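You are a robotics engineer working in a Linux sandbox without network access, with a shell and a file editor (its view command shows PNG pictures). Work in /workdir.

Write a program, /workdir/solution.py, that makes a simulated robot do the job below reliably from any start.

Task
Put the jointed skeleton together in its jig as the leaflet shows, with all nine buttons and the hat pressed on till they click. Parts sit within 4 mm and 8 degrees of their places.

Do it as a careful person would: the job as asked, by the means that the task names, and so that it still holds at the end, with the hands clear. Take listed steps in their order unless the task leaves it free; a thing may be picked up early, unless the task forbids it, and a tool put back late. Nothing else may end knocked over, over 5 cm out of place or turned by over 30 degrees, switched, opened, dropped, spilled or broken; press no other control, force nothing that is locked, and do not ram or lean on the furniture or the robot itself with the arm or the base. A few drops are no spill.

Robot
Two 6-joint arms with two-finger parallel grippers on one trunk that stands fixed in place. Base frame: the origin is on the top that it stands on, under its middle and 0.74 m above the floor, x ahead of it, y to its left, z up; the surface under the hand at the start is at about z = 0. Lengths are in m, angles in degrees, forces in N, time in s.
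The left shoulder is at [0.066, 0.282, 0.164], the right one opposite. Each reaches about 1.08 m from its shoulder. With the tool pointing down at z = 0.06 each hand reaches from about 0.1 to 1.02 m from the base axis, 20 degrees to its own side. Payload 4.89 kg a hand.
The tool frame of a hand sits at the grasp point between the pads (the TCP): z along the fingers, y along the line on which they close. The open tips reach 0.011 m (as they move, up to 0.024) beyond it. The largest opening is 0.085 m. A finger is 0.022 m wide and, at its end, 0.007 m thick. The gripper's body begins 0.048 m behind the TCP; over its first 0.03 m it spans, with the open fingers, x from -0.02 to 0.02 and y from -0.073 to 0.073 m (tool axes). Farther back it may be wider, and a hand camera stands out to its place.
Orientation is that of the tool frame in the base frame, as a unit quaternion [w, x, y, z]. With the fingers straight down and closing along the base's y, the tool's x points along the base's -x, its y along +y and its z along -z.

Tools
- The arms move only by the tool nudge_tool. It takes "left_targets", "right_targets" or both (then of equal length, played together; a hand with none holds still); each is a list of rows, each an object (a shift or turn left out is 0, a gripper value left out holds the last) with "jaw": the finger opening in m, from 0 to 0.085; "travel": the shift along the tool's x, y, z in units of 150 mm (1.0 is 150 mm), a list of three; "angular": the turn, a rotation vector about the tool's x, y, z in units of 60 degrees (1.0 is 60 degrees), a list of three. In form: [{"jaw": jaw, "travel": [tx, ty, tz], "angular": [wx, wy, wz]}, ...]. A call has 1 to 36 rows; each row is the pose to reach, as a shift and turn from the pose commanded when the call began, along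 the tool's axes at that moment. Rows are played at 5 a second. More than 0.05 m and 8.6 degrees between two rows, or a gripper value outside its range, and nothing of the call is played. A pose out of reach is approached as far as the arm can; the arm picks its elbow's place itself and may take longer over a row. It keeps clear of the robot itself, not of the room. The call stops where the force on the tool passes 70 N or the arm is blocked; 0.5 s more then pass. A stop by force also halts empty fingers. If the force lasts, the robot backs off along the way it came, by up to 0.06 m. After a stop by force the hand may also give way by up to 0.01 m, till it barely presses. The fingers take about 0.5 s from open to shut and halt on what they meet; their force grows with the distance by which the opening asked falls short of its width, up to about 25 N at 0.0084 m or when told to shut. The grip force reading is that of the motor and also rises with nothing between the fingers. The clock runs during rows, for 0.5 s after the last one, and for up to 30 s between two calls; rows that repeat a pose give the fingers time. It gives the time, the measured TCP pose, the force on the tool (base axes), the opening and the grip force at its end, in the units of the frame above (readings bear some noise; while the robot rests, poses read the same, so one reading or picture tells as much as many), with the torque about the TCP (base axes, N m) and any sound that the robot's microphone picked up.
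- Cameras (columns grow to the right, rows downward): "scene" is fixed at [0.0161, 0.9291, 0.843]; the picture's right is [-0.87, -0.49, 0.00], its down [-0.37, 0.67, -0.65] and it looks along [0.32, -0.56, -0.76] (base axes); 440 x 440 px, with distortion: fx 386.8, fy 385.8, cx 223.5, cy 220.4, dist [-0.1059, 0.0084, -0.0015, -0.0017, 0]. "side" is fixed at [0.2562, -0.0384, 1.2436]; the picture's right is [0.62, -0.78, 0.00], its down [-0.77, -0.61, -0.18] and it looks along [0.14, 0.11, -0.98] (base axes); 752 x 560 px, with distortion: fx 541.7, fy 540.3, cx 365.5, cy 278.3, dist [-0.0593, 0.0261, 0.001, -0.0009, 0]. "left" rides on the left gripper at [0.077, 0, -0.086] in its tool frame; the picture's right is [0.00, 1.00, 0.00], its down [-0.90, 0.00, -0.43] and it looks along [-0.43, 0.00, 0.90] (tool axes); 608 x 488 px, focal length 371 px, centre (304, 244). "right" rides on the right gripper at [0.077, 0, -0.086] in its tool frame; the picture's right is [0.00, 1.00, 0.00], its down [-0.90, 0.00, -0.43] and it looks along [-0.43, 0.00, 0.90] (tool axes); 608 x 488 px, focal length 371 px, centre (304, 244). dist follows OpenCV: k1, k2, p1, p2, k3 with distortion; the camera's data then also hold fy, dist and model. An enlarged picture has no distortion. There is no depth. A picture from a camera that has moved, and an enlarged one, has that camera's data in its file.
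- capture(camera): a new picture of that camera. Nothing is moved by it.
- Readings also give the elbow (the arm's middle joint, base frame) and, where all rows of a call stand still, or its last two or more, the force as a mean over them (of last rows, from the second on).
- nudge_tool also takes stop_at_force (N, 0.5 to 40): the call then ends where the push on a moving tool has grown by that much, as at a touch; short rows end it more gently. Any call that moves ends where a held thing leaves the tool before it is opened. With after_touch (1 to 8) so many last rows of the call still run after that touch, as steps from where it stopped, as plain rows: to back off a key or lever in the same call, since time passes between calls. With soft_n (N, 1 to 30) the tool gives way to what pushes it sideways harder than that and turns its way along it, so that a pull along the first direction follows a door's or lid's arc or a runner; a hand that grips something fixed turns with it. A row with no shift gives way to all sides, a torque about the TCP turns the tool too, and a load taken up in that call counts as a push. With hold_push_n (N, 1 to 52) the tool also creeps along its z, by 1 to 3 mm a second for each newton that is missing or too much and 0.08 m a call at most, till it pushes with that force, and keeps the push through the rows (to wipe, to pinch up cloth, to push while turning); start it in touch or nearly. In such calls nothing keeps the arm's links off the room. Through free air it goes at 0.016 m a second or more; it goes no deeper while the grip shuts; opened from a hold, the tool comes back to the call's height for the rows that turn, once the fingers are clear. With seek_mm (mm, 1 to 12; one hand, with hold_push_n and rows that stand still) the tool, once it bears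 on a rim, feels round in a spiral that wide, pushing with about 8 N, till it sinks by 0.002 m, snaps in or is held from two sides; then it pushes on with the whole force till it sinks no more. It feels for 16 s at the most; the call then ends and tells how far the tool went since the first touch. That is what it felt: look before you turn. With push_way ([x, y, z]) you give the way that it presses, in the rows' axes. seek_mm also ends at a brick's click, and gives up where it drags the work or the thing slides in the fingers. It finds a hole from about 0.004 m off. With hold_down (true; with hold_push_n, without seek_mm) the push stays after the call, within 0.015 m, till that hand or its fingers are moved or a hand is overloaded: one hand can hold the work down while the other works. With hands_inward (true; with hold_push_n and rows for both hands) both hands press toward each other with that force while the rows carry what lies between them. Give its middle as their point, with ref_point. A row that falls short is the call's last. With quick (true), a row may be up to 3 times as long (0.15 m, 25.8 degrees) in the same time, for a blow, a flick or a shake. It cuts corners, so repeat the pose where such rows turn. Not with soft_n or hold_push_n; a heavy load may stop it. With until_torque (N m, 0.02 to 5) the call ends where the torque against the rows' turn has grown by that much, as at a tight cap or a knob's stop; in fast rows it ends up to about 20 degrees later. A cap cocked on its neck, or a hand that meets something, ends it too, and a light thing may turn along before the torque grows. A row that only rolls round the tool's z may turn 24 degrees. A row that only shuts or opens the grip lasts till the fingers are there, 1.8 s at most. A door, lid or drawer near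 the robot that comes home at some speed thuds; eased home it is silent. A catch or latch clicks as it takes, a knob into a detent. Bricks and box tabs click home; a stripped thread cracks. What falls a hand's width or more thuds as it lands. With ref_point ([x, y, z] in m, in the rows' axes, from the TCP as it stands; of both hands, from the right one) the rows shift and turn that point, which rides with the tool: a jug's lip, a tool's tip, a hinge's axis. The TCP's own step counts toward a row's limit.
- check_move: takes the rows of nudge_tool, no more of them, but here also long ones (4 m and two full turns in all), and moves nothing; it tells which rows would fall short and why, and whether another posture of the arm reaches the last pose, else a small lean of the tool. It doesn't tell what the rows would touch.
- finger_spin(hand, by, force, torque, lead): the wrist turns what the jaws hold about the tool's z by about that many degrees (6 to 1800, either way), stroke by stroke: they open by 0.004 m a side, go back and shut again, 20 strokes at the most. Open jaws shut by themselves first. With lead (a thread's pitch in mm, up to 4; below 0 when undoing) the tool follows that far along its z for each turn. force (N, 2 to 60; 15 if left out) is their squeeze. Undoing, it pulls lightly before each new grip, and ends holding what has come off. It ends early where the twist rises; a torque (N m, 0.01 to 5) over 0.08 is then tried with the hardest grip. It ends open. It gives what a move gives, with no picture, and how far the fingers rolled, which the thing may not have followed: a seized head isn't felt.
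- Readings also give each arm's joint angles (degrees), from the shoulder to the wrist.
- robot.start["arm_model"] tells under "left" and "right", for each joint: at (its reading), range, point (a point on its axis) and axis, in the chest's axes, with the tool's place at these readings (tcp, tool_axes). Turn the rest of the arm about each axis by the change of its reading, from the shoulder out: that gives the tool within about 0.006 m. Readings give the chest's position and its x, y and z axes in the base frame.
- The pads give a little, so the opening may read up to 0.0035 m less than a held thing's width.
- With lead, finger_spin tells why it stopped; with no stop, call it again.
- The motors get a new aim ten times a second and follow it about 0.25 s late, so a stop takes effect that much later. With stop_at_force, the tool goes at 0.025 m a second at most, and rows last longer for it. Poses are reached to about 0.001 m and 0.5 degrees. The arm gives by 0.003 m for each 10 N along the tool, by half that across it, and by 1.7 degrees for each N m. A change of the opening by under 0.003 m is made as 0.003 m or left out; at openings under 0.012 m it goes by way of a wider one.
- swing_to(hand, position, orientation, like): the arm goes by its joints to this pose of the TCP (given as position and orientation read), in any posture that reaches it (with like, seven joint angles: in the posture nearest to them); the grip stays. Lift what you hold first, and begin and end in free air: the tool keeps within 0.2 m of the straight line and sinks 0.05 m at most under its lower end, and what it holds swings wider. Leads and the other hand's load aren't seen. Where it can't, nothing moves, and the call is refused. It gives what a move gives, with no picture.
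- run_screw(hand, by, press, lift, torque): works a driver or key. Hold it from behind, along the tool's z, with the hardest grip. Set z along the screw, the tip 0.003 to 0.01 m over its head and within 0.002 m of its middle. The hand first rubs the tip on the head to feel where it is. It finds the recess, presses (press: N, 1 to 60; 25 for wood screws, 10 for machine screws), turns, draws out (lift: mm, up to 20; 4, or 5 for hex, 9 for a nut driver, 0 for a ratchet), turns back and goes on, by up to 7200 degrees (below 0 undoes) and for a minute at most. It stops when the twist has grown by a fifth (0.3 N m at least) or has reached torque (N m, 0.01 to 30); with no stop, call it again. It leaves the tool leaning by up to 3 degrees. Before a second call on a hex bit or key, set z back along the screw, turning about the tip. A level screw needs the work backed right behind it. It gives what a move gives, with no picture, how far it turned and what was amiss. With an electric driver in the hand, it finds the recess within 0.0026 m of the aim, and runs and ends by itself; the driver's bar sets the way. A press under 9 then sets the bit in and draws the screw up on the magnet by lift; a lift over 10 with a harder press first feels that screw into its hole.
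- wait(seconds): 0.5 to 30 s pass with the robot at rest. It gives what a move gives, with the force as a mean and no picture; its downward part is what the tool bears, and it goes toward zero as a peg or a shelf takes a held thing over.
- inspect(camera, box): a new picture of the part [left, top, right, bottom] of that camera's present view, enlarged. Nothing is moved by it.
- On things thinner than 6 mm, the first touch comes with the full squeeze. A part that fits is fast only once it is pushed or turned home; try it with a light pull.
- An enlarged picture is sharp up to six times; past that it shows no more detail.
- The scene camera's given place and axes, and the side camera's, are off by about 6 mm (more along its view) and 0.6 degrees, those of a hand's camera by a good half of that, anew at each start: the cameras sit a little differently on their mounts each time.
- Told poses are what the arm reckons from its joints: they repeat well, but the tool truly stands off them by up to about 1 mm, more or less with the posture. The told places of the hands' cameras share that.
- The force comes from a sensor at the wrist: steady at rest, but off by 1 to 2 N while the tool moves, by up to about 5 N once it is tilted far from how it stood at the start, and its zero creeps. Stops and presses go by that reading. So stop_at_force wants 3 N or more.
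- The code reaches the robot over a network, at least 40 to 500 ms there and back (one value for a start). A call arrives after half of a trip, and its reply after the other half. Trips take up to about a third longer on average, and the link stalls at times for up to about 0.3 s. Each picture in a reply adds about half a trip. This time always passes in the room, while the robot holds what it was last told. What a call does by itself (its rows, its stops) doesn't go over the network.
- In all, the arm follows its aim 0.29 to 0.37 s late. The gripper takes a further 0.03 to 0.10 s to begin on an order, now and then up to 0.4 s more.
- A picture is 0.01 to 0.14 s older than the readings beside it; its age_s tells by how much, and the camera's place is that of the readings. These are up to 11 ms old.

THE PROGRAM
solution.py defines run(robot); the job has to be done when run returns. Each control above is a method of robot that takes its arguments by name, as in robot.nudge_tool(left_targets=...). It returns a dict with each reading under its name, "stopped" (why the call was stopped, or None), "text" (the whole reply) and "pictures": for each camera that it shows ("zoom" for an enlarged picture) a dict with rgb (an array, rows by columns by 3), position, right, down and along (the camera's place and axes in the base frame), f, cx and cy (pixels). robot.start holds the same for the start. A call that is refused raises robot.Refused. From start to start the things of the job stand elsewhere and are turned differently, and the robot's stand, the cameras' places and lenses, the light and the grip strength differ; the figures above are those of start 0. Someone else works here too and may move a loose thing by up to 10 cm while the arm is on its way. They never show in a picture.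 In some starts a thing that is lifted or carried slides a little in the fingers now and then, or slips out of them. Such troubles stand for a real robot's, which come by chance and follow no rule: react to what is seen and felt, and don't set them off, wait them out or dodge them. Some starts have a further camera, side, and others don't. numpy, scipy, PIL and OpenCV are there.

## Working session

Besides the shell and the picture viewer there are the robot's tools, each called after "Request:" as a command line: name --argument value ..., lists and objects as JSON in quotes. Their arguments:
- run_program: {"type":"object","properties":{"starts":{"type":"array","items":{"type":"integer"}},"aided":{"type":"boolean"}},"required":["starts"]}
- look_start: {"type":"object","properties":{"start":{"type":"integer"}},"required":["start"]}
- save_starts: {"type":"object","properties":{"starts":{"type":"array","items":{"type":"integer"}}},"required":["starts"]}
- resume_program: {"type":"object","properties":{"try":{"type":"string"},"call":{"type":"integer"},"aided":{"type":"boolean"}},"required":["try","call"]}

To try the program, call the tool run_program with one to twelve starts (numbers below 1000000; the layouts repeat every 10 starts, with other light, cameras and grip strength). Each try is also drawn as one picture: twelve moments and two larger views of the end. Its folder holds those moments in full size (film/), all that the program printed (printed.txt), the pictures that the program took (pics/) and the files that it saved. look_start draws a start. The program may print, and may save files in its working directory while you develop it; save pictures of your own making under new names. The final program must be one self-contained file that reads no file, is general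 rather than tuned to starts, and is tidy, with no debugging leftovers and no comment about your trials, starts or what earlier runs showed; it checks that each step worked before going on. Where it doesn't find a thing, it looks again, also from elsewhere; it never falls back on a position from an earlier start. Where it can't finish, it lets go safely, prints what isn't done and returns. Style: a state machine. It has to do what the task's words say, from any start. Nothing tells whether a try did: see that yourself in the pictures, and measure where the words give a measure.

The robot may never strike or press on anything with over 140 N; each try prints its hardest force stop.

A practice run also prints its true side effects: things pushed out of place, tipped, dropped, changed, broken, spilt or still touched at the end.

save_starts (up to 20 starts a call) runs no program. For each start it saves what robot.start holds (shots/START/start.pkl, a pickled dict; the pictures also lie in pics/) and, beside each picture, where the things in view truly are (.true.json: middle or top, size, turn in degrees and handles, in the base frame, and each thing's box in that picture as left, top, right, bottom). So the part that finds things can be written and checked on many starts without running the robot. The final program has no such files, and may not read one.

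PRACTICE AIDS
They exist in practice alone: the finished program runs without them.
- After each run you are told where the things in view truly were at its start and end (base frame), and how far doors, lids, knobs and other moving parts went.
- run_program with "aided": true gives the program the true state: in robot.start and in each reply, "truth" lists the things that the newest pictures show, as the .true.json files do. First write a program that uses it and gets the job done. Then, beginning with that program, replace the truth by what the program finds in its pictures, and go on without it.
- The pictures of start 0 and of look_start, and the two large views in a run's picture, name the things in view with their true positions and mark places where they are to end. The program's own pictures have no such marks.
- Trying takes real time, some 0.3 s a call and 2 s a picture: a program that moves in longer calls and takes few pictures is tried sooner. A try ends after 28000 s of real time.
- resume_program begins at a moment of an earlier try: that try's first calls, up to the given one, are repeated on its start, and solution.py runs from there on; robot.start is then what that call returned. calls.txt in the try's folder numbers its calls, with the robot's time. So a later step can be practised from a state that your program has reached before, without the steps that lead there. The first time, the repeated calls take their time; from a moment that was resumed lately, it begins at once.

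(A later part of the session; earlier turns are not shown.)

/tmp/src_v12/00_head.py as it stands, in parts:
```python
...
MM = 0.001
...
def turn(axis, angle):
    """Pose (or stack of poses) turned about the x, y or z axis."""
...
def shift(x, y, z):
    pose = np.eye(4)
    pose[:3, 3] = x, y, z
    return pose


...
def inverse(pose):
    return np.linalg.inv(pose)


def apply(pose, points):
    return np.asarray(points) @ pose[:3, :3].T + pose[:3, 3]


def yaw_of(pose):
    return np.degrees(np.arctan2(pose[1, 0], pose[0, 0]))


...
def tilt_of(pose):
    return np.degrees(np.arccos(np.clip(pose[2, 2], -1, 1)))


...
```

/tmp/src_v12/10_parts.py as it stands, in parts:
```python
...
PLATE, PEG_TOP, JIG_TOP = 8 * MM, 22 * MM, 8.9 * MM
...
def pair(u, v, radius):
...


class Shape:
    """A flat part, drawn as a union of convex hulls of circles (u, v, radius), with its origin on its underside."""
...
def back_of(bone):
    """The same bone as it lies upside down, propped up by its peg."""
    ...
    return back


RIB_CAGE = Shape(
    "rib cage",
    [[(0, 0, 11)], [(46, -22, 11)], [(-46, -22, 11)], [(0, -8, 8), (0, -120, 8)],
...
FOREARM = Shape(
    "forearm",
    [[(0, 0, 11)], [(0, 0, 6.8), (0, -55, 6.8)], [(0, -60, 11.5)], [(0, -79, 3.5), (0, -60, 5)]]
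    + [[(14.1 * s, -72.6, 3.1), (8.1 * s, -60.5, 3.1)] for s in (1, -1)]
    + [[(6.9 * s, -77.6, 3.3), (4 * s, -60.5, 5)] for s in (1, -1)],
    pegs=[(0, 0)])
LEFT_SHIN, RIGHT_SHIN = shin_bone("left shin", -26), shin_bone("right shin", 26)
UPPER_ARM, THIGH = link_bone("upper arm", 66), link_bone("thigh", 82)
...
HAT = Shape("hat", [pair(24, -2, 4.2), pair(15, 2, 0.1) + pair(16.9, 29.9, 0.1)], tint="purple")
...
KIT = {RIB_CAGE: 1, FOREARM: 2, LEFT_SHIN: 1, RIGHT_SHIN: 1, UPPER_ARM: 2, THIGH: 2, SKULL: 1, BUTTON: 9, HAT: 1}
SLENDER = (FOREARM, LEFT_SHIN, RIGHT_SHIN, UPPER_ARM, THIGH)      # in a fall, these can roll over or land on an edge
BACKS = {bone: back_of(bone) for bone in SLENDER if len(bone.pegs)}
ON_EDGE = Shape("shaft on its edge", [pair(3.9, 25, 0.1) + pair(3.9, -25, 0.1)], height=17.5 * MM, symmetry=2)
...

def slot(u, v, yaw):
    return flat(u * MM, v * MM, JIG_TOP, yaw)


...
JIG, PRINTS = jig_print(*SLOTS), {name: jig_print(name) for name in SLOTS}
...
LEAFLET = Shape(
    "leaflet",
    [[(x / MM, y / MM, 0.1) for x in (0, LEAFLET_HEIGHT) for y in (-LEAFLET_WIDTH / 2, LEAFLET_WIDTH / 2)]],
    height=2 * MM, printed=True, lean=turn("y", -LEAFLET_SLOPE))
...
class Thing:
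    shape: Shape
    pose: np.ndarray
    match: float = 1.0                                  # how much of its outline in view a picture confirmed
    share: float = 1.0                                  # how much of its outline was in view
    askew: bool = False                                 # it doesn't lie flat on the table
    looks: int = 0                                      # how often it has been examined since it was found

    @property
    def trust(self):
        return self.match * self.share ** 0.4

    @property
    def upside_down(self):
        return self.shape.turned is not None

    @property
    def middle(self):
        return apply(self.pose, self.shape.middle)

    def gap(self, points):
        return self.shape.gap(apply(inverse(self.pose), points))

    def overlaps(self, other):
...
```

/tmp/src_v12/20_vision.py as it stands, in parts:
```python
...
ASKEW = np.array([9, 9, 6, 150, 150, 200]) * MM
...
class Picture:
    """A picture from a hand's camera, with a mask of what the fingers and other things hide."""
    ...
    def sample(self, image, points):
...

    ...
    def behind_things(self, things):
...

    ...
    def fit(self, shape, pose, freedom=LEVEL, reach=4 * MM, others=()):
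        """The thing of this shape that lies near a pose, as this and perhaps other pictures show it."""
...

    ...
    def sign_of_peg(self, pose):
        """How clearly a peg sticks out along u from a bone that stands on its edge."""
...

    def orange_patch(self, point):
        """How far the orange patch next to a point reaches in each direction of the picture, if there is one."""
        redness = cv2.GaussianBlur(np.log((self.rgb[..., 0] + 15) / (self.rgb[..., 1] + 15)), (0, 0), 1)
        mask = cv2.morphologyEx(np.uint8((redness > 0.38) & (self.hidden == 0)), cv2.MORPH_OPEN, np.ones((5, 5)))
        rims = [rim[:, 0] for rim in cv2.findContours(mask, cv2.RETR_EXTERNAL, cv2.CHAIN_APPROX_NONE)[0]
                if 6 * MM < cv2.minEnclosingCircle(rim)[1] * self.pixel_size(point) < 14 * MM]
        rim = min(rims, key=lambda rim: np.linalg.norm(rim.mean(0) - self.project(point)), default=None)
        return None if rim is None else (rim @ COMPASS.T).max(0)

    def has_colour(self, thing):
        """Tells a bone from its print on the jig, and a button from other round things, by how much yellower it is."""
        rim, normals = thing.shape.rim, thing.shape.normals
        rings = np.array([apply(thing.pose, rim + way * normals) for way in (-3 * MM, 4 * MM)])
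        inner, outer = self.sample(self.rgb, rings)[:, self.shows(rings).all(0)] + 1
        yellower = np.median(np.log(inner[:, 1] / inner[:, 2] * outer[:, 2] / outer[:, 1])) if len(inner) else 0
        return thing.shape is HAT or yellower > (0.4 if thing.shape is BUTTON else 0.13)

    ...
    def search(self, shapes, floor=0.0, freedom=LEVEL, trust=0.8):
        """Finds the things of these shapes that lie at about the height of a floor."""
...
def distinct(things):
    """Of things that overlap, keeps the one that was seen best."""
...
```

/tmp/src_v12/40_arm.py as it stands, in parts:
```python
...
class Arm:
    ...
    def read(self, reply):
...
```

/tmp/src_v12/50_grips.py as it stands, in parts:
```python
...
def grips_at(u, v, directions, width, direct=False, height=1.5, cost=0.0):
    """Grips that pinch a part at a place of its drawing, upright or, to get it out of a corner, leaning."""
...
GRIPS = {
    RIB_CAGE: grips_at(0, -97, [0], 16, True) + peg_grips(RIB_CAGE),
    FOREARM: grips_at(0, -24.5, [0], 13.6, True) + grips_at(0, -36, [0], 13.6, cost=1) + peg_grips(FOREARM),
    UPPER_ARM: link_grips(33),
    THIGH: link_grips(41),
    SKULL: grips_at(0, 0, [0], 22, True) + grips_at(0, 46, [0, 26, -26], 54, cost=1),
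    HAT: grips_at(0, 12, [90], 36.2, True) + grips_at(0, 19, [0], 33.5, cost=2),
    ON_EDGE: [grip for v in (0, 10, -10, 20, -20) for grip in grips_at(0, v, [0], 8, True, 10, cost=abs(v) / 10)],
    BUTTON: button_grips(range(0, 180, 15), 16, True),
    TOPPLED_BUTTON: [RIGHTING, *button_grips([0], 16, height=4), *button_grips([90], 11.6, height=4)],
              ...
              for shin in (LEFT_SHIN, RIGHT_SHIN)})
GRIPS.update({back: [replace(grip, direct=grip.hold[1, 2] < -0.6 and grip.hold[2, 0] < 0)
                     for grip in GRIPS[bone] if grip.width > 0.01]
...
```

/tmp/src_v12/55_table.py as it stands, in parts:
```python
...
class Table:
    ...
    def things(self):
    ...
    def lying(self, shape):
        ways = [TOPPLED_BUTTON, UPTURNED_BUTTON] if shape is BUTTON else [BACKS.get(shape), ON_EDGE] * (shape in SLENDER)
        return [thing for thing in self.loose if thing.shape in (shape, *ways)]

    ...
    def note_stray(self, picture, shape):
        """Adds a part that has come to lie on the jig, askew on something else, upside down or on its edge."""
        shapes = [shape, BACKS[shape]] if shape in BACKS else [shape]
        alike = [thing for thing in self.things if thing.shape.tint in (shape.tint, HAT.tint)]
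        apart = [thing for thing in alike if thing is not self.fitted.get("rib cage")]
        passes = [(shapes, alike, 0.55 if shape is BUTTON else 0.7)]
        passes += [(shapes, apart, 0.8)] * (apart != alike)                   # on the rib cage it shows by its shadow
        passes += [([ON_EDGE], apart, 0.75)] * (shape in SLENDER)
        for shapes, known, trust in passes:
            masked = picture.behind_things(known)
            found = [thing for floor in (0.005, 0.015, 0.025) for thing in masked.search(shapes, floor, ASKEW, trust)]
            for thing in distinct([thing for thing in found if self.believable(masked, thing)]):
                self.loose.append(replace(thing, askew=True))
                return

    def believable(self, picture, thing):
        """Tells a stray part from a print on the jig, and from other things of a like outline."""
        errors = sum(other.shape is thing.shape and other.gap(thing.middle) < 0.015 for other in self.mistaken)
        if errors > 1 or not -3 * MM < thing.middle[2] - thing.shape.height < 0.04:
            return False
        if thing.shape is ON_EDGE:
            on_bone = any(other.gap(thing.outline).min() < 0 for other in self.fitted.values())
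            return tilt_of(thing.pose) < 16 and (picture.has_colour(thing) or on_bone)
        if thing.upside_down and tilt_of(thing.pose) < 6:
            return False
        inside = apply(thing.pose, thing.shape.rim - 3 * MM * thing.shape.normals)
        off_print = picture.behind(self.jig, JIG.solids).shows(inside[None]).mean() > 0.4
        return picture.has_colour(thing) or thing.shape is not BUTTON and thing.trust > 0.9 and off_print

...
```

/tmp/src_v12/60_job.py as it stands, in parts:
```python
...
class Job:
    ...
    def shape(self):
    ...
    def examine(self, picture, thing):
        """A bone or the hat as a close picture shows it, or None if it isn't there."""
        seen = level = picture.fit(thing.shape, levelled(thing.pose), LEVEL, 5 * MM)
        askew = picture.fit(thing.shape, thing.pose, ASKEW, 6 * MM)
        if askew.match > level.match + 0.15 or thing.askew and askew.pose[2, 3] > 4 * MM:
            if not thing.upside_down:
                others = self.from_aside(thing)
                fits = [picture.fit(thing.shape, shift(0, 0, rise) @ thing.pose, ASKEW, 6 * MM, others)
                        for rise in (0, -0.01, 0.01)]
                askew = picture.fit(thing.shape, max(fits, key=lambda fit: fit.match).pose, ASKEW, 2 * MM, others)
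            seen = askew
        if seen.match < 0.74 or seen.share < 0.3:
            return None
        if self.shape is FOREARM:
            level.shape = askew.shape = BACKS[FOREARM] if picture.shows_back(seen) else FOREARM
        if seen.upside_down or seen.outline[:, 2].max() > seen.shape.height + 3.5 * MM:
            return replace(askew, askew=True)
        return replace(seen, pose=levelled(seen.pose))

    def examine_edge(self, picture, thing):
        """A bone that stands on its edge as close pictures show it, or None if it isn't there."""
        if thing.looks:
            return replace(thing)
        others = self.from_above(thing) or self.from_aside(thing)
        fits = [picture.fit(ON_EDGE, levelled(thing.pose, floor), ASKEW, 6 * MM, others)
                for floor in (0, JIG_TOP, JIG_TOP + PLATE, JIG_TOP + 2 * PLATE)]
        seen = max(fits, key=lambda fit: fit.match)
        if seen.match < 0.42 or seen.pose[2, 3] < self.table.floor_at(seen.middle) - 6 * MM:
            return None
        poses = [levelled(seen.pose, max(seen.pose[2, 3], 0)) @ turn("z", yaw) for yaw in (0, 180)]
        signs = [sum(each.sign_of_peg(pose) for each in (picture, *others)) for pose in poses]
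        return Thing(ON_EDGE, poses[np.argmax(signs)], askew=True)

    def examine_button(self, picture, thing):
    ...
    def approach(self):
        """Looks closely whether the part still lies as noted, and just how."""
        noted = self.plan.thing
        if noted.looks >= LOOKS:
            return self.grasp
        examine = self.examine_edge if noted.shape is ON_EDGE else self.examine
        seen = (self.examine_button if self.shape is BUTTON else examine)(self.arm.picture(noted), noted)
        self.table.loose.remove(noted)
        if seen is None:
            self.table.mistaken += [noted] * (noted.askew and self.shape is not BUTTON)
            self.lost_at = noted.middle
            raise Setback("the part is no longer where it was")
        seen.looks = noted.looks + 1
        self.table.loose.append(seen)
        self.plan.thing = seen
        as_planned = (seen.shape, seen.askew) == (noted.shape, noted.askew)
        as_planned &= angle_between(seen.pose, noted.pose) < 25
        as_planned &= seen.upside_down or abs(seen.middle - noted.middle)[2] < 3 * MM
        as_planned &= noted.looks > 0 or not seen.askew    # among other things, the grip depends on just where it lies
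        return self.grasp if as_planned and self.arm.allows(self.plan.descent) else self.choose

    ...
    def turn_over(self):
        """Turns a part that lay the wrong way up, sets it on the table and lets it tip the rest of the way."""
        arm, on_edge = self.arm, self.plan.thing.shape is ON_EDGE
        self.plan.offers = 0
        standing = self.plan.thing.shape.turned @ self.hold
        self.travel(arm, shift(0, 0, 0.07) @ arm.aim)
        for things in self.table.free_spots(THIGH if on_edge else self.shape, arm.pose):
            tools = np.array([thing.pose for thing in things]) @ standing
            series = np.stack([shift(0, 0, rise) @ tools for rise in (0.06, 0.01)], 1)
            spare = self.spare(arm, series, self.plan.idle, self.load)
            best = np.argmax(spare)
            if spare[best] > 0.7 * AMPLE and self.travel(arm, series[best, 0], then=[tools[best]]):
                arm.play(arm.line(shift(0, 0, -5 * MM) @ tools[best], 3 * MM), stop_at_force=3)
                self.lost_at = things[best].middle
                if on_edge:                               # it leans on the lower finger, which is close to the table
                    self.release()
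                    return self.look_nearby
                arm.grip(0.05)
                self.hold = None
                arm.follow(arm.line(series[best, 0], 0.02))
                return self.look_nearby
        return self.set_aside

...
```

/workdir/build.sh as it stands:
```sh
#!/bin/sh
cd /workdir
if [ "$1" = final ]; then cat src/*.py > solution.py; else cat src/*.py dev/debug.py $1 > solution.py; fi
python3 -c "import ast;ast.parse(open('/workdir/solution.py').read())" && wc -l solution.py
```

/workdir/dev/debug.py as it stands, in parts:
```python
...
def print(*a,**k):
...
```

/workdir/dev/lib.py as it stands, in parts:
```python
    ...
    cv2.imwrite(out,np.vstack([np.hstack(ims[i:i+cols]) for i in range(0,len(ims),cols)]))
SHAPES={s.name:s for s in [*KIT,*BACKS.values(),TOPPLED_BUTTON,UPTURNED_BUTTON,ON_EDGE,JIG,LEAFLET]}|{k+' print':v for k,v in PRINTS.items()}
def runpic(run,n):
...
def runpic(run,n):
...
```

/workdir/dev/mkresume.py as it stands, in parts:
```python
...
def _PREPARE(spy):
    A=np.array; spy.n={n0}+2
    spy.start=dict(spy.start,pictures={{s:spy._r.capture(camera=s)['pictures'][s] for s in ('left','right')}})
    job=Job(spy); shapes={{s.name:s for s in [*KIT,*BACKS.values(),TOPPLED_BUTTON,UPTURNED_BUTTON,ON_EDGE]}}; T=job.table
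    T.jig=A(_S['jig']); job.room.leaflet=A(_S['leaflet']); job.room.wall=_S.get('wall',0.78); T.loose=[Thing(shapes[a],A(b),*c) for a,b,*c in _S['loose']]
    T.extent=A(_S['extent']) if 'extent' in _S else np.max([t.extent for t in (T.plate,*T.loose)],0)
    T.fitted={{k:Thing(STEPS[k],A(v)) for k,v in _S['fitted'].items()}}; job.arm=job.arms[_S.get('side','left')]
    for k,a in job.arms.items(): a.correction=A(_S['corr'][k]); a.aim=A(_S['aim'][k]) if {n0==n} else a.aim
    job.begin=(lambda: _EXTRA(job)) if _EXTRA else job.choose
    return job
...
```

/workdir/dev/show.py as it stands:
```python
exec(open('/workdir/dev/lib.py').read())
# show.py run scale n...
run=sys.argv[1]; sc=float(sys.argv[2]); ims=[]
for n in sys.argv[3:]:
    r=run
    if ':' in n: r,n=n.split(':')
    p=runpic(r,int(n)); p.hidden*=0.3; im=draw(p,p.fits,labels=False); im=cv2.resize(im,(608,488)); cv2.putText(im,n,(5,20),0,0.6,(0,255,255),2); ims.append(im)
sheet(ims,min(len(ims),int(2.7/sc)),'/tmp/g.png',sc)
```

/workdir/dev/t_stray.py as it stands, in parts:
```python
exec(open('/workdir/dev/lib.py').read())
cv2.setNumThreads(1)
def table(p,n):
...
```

View /tmp/g.png

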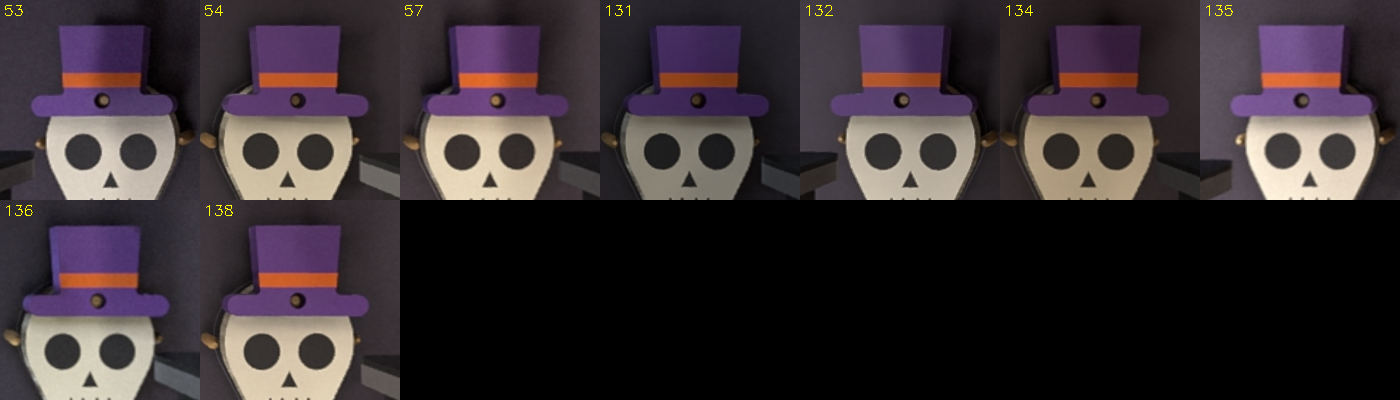

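```bash
cd /workdir && python3 - <<'EOF'
def sub(f,a,b,n=1):
    s=open(f).read(); assert s.count(a)>=1,(f,a); open(f,'w').write(s.replace(a,b,n))
sub('src/10_parts.py','''RIB_CAGE = Shape(
''','''def edge_of(tint, height, wall):
    """The upper edge of a part that stands on its lower one, with its face towards u."""
    edge = Shape("edge", [pair(3.9, 25, 0.1) + pair(3.9, -25, 0.1)], tint, height * MM, symmetry=2)
    edge.wall, edge.turned = wall * MM, shift(edge.height / 2, 0, 2 * MM) @ turn("y", -30)
    return edge


RIB_CAGE = Shape(
''')
s=open('src/10_parts.py').read()
a=s.index('SLENDER = '); b=s.index('\n\ndef slot(')
s=s[:a]+'''BACKS = {bone: back_of(bone) for bone in (FOREARM, LEFT_SHIN, RIGHT_SHIN)}     # the narrow ones can roll over in a fall
EDGES = dict.fromkeys([*BACKS, UPPER_ARM, THIGH], edge_of("pale", 17.5, 13.6)) | {HAT: edge_of("purple", 36, 36)}
'''+s[b:]
open('src/10_parts.py','w').write(s)
sub('src/10_parts.py','''    @property
    def middle(self):
        return apply(self.pose, self.shape.middle)
''','''    @property
    def on_edge(self):
        return self.shape in EDGES.values()

    @property
    def middle(self):
        return apply(self.pose, self.shape.middle)
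''')
sub('src/50_grips.py','''    ON_EDGE: [grip for v in (0, 10, -10, 20, -20) for grip in grips_at(0, v, [0], 8, True, 10, cost=abs(v) / 10)],
''','')
sub('src/50_grips.py','''GRIPS.update({back: [''','''GRIPS.update({edge: [grip for v in (0, 10, -10, 20, -20)
                     for grip in grips_at(0, v, [0], 8, True, height=0.6 * edge.height / MM, cost=abs(v) / 10)]
              for edge in EDGES.values()})
GRIPS.update({back: [''')
sub('src/55_table.py','''[BACKS.get(shape), ON_EDGE] * (shape in SLENDER)''','''[BACKS.get(shape), EDGES.get(shape)]''')
sub('src/55_table.py','''        passes += [([ON_EDGE], apart, 0.75)] * (shape in SLENDER)
''','''        passes += [([EDGES[shape]], apart, 0.7)] if shape in EDGES else []
''')
sub('src/55_table.py','if thing.shape is ON_EDGE:','if thing.on_edge:')
sub('src/20_vision.py','return thing.shape is HAT or yellower','return thing.shape.tint == HAT.tint or yellower')
sub('src/20_vision.py','''    def orange_patch(self, point):''','''    def sign_of_band(self, pose):
        """How clearly the hat, as it stands on its edge, shows its orange band on the side of u."""
        v, z = np.meshgrid(np.arange(-10, 11) * MM, np.arange(4, 33) * MM)
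        profile = np.median(self.sample(self.tints["warm"], apply(pose, np.dstack([0 * v + PLATE / 2, v, z]))), 1)
        return (profile.max() - np.median(profile)) * (apply(inverse(pose), self.camera[:3, 3])[0] > 0.015)

    def orange_patch(self, point):''')
sub('src/60_job.py','"""A bone that stands on its edge as close','"""A part that stands on its edge as close')
sub('src/60_job.py','picture.fit(ON_EDGE, levelled','picture.fit(thing.shape, levelled')
sub('src/60_job.py','''        signs = [sum(each.sign_of_peg(pose) for each in (picture, *others)) for pose in poses]
        return Thing(ON_EDGE, poses[np.argmax(signs)], askew=True)
''','''        sign = Picture.sign_of_band if self.shape is HAT else Picture.sign_of_peg
        pose = max(poses, key=lambda pose: sum(sign(each, pose) for each in (picture, *others)))
        return Thing(thing.shape, pose, askew=True)
''')
sub('src/60_job.py','if noted.shape is ON_EDGE else','if noted.on_edge else')
sub('src/60_job.py','self.plan.thing.shape is ON_EDGE','self.plan.thing.on_edge')
sub('dev/lib.py','ON_EDGE,JIG,LEAFLET]}','JIG,LEAFLET]}|{"shaft on its edge":EDGES[THIGH],"edge":EDGES[THIGH]}')
sub('dev/mkresume.py','UPTURNED_BUTTON,ON_EDGE]','UPTURNED_BUTTON,EDGES[THIGH]]')
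EOF
grep -n "ON_EDGE\|SLENDER" src/*.py; awk 'length>120' src/*.py; cat > /tmp/t1.py <<'EOF'
exec(open('/workdir/dev/t_stray.py').read().split("if __name__")[0])
run='054_start137'
for n in (761,764,767,770,776,780,783,794,798):
    p=runpic(run,n); T,q=table(p,n); T.loose=[]
    T.note_stray(q,HAT); m=q.behind_things(T.things[len(T.loose):] and [])
    e=distinct([t for fl in (0.005,0.015,0.025) for t in q.search([EDGES[HAT]],fl,ASKEW,0.3)])
    f=lambda t:f'{t.shape.name} {(t.middle*1e3).round()} y{yaw_of(t.pose):.0f} t{tilt_of(t.pose):.0f} m{t.match:.2f}'
    print(n,[f(t) for t in T.loose],[f(t) for t in e[:2]])
EOF
python3 /tmp/t1.py
```

```text
761 ['edge [383. 221.  55.] y50 t8 m0.83'] ['edge [383. 221.  55.] y50 t8 m0.83', 'edge [444. 288.  51.] y-2 t2 m0.52']
764 ['edge [392. 218.  43.] y52 t4 m0.92'] ['edge [392. 218.  43.] y52 t4 m0.92', 'edge [140. 682.  52.] y88 t2 m0.91']
767 ['hat [398. 225.  12.] y136 t12 m0.77'] ['edge [381. 209.  64.] y51 t17 m0.99', 'edge [446. -69.  50.] y1 t3 m0.53']
770 ['hat [398. 225.  12.] y134 t13 m0.71'] ['edge [380. 208.  65.] y49 t16 m0.95', 'edge [452. -72.  42.] y-3 t4 m0.53']
776 ['edge [384. 222.  58.] y56 t16 m0.83'] ['edge [384. 222.  58.] y56 t16 m0.83', 'edge [461. 292.  38.] y-1 t1 m0.52']
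780 ['edge [393. 217.  45.] y52 t5 m0.91'] ['edge [393. 217.  45.] y52 t5 m0.91', 'edge [473. 278.  51.] y-0 t2 m0.57']
783 ['hat [396. 225.  14.] y139 t9 m0.75'] ['edge [378. 205.  71.] y51 t17 m0.93', 'edge [446. -67.  51.] y-1 t1 m0.53']
794 [] ['edge [399. 211.  80.] y52 t6 m0.84', 'edge [473. 278.  42.] y0 t2 m0.53']
798 [] ['edge [390. 216.  51.] y52 t11 m0.62', 'edge [459. 291.  52.] y-0 t1 m0.55']
```

```bash
cd /workdir && python3 dev/mkresume.py 054_start137 764; cat >> /tmp/resume.py <<'EOF'
LIMIT[0]=764+100
def _EXTRA(job):
    job.step='hat'; job.lost_at=np.array([0.373,0.226,0.05]); job.measured=True
    return job.look_nearby
EOF
grep -c "hat" /tmp/resume.py; ./build.sh /tmp/resume.py
```

```text
1
1886 solution.py
```

Request:
resume_program --try "054_start137" --call 764

```text
start 137: the program ran to its end; ended at 1192 s after 62 calls; force stops 0; side effects: none; picture: runs/055_start137/film.png
truly, at the start (base frame, m): rib cage middle [0.311, 0.555, 0.011], turned 42.0 degrees; forearm bone middle [0.433, 0.395, 0.011], turned -74.0 degrees; shin bone middle [0.62, 0.57, 0.011], turned -82.0 degrees; forearm bone middle [0.313, -0.232, 0.011], turned 1.0 degrees; shin bone middle [0.648, -0.24, 0.011], turned -162.0 degrees; skull middle [0.154, -0.053, 0.007], turned 100.0 degrees; upper arm bone middle [0.449, 0.502, 0.004], turned 160.0 degrees; thigh bone middle [0.527, 0.551, 0.004], turned -15.0 degrees; upper arm bone middle [0.335, -0.408, 0.004], turned 0.0 degrees; thigh bone middle [0.507, -0.318, 0.004], turned 142.0 degrees; orange button middle [0.51, 0.233, 0.006], turned -150.0 degrees; orange button middle [0.198, 0.389, 0.006], turned 3.0 degrees; orange button middle [0.683, 0.367, 0.006], turned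 80.0 degrees; orange button middle [0.59, 0.484, 0.006], turned -131.0 degrees; orange button middle [0.521, -0.433, 0.006], turned 58.0 degrees; orange button middle [0.412, -0.292, 0.006], turned -170.0 degrees
truly, at the end (base frame, m): rib cage middle [0.345, 0.129, 0.02], turned 0.0 degrees; forearm bone middle [0.245, 0.092, 0.02], turned -8.0 degrees; shin bone middle [0.287, -0.046, 0.02], turned 6.0 degrees; forearm bone middle [0.449, 0.093, 0.02], turned 14.0 degrees; shin bone middle [0.404, -0.047, 0.02], turned -6.0 degrees; skull middle [0.345, 0.227, 0.024], turned -1.0 degrees; upper arm bone middle [0.416, 0.15, 0.021], turned -132.0 degrees; thigh bone middle [0.385, 0.028, 0.021], turned -163.0 degrees; upper arm bone middle [0.275, 0.15, 0.021], turned 133.0 degrees; thigh bone middle [0.305, 0.028, 0.021], turned 163.0 degrees; orange button middle [0.317, 0.067, 0.031], turned -120.0 degrees; orange button middle [0.293, -0.011, 0.031], turned -28.0 degrees; orange button middle [0.345, 0.194, 0.031], turned -161.0 degrees; orange button middle [0.373, 0.067, 0.031], turned 118.0 degrees; orange button middle [0.441, 0.128, 0.031], turned -140.0 degrees; orange button middle [0.391, 0.172, 0.031], turned 25.0 degrees
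The skeleton is put together.
```

```bash
cd /workdir; cut -c1-170 runs/055_start137/log.txt | grep -v short | head -40
```

```text
  #769 look_nearby -> choose
[1125.7s @769 703s] hat: left at (386.7,219.8,21.8 y53.6 t11.8) offers=3 lean=0 w=8 idle=60.0 cost=0.5 ASKEW
    pic#778 examine_edge/edge: d=[-0.27 -0.2  -9.19] rot=[ 4.53 -1.4   1.13] match=0.63 share=1.00
    pic#778 examine_edge/edge: d=[-4.36 -0.08 -1.63] rot=[3.99 0.6  1.27] match=0.58 share=1.00
    pic#778 examine_edge/edge: d=[-4.34 -0.08  6.16] rot=[2.6  0.69 1.29] match=0.57 share=1.00
    pic#778 examine_edge/edge: d=[-4.26 -0.06 14.18] rot=[3.27 0.67 1.29] match=0.56 share=1.00
[1132.1s @780 708s] hat: left at (385.8,216.7,9.3 y52.4 t0.0) offers=3 lean=0 w=8 idle=60.0 cost=0.5 ASKEW
    #786 l n=18 [6] -> p=[385.9 216.5  52.6] F=[-0.6, 0.2, -0.2] w=0.0152  
    #793 l n=20 [3] -> p=[526.5 209.1  41.3] F=[-0.2, -0.4, 0.1] w=0.008  
    #794 l n=2 [3] -> p=[526.6 208.9  39.5] F=[-0.1, -0.7, 1.1] w=0.008  STOP
  #796 turn_over -> look_nearby
  #799 look_nearby -> choose
[1161.0s @799 737s] hat: left at (511.7,207.6,5.9 y-82.0 t9.9) offers=0 lean=0 w=34 idle=60.0 cost=10.6 ASKEW
    pic#802 examine/hat: d=[-0.17 -1.98 -0.25] rot=[ 0.04  0.11 -0.7 ] match=0.96 share=1.00
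    pic#802 examine/hat: d=[-0.04 -1.59  5.01] rot=[ 9.69 -3.16 -0.34] match=0.96 share=1.00
[1164.8s @802 740s] hat: left at (512.2,205.5,0.0 y-81.3 t0.0) offers=3 lean=0 w=36 idle=60.0 cost=3.7
    pic#805 examine/hat: d=[ 0.81 -0.13 -0.43] rot=[0.  0.  0.1] match=0.91 share=1.00
    pic#805 examine/hat: d=[ 0.92 -0.07 -1.52] rot=[1.02 2.34 0.2 ] match=0.93 share=1.00
    #811 l n=5 [6] -> p=[523.7 208.3  24.8] F=[-0.8, -0.1, -0.3] w=0.0436  
    pic#816 sight/hat: d=[-0.65  0.64 -0.09] rot=[-0.26 -0.4   0.36] match=0.93 share=0.56
    pic#816 sight/assembly: d=[1.1  0.8  0.19] rot=[-0.01 -0.    0.12] match=0.95 share=0.17
    #821 l n=6 [7] -> p=[344.7 273.7  50.1] F=[-0.6, -0.3, -0.2] w=0.036 {'heard': 'snap'} STOP
    pic#824 check/assembly: d=[1.59 0.94 0.07] rot=[-0.09  0.04  0.21] match=0.95 share=0.25
    pic#824 check/hat: d=[ 1.47  0.06 -2.91] rot=[-1.49 -2.01  0.18] match=0.89 share=1.00
    pic#824 check/hat: d=[-0.88 -0.14 -0.02] rot=[-0.    0.    0.28] match=0.74 share=1.00
!! #826 The skeleton is put together.
END clock 1192.0 calls 826 pics 10 761s
```

```bash
cd /workdir && python3 dev/show.py 055_start137 0.6 799 824; cp -r src /tmp/src_v13; ./build.sh final; python3 -m pyflakes solution.py 2>&1 | head; awk 'length>120' solution.py; grep -n -i "debug\|trial\|earlier\|open(" solution.py | head
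```

```text
1786 solution.py
python3.13: No module named pyflakes
```

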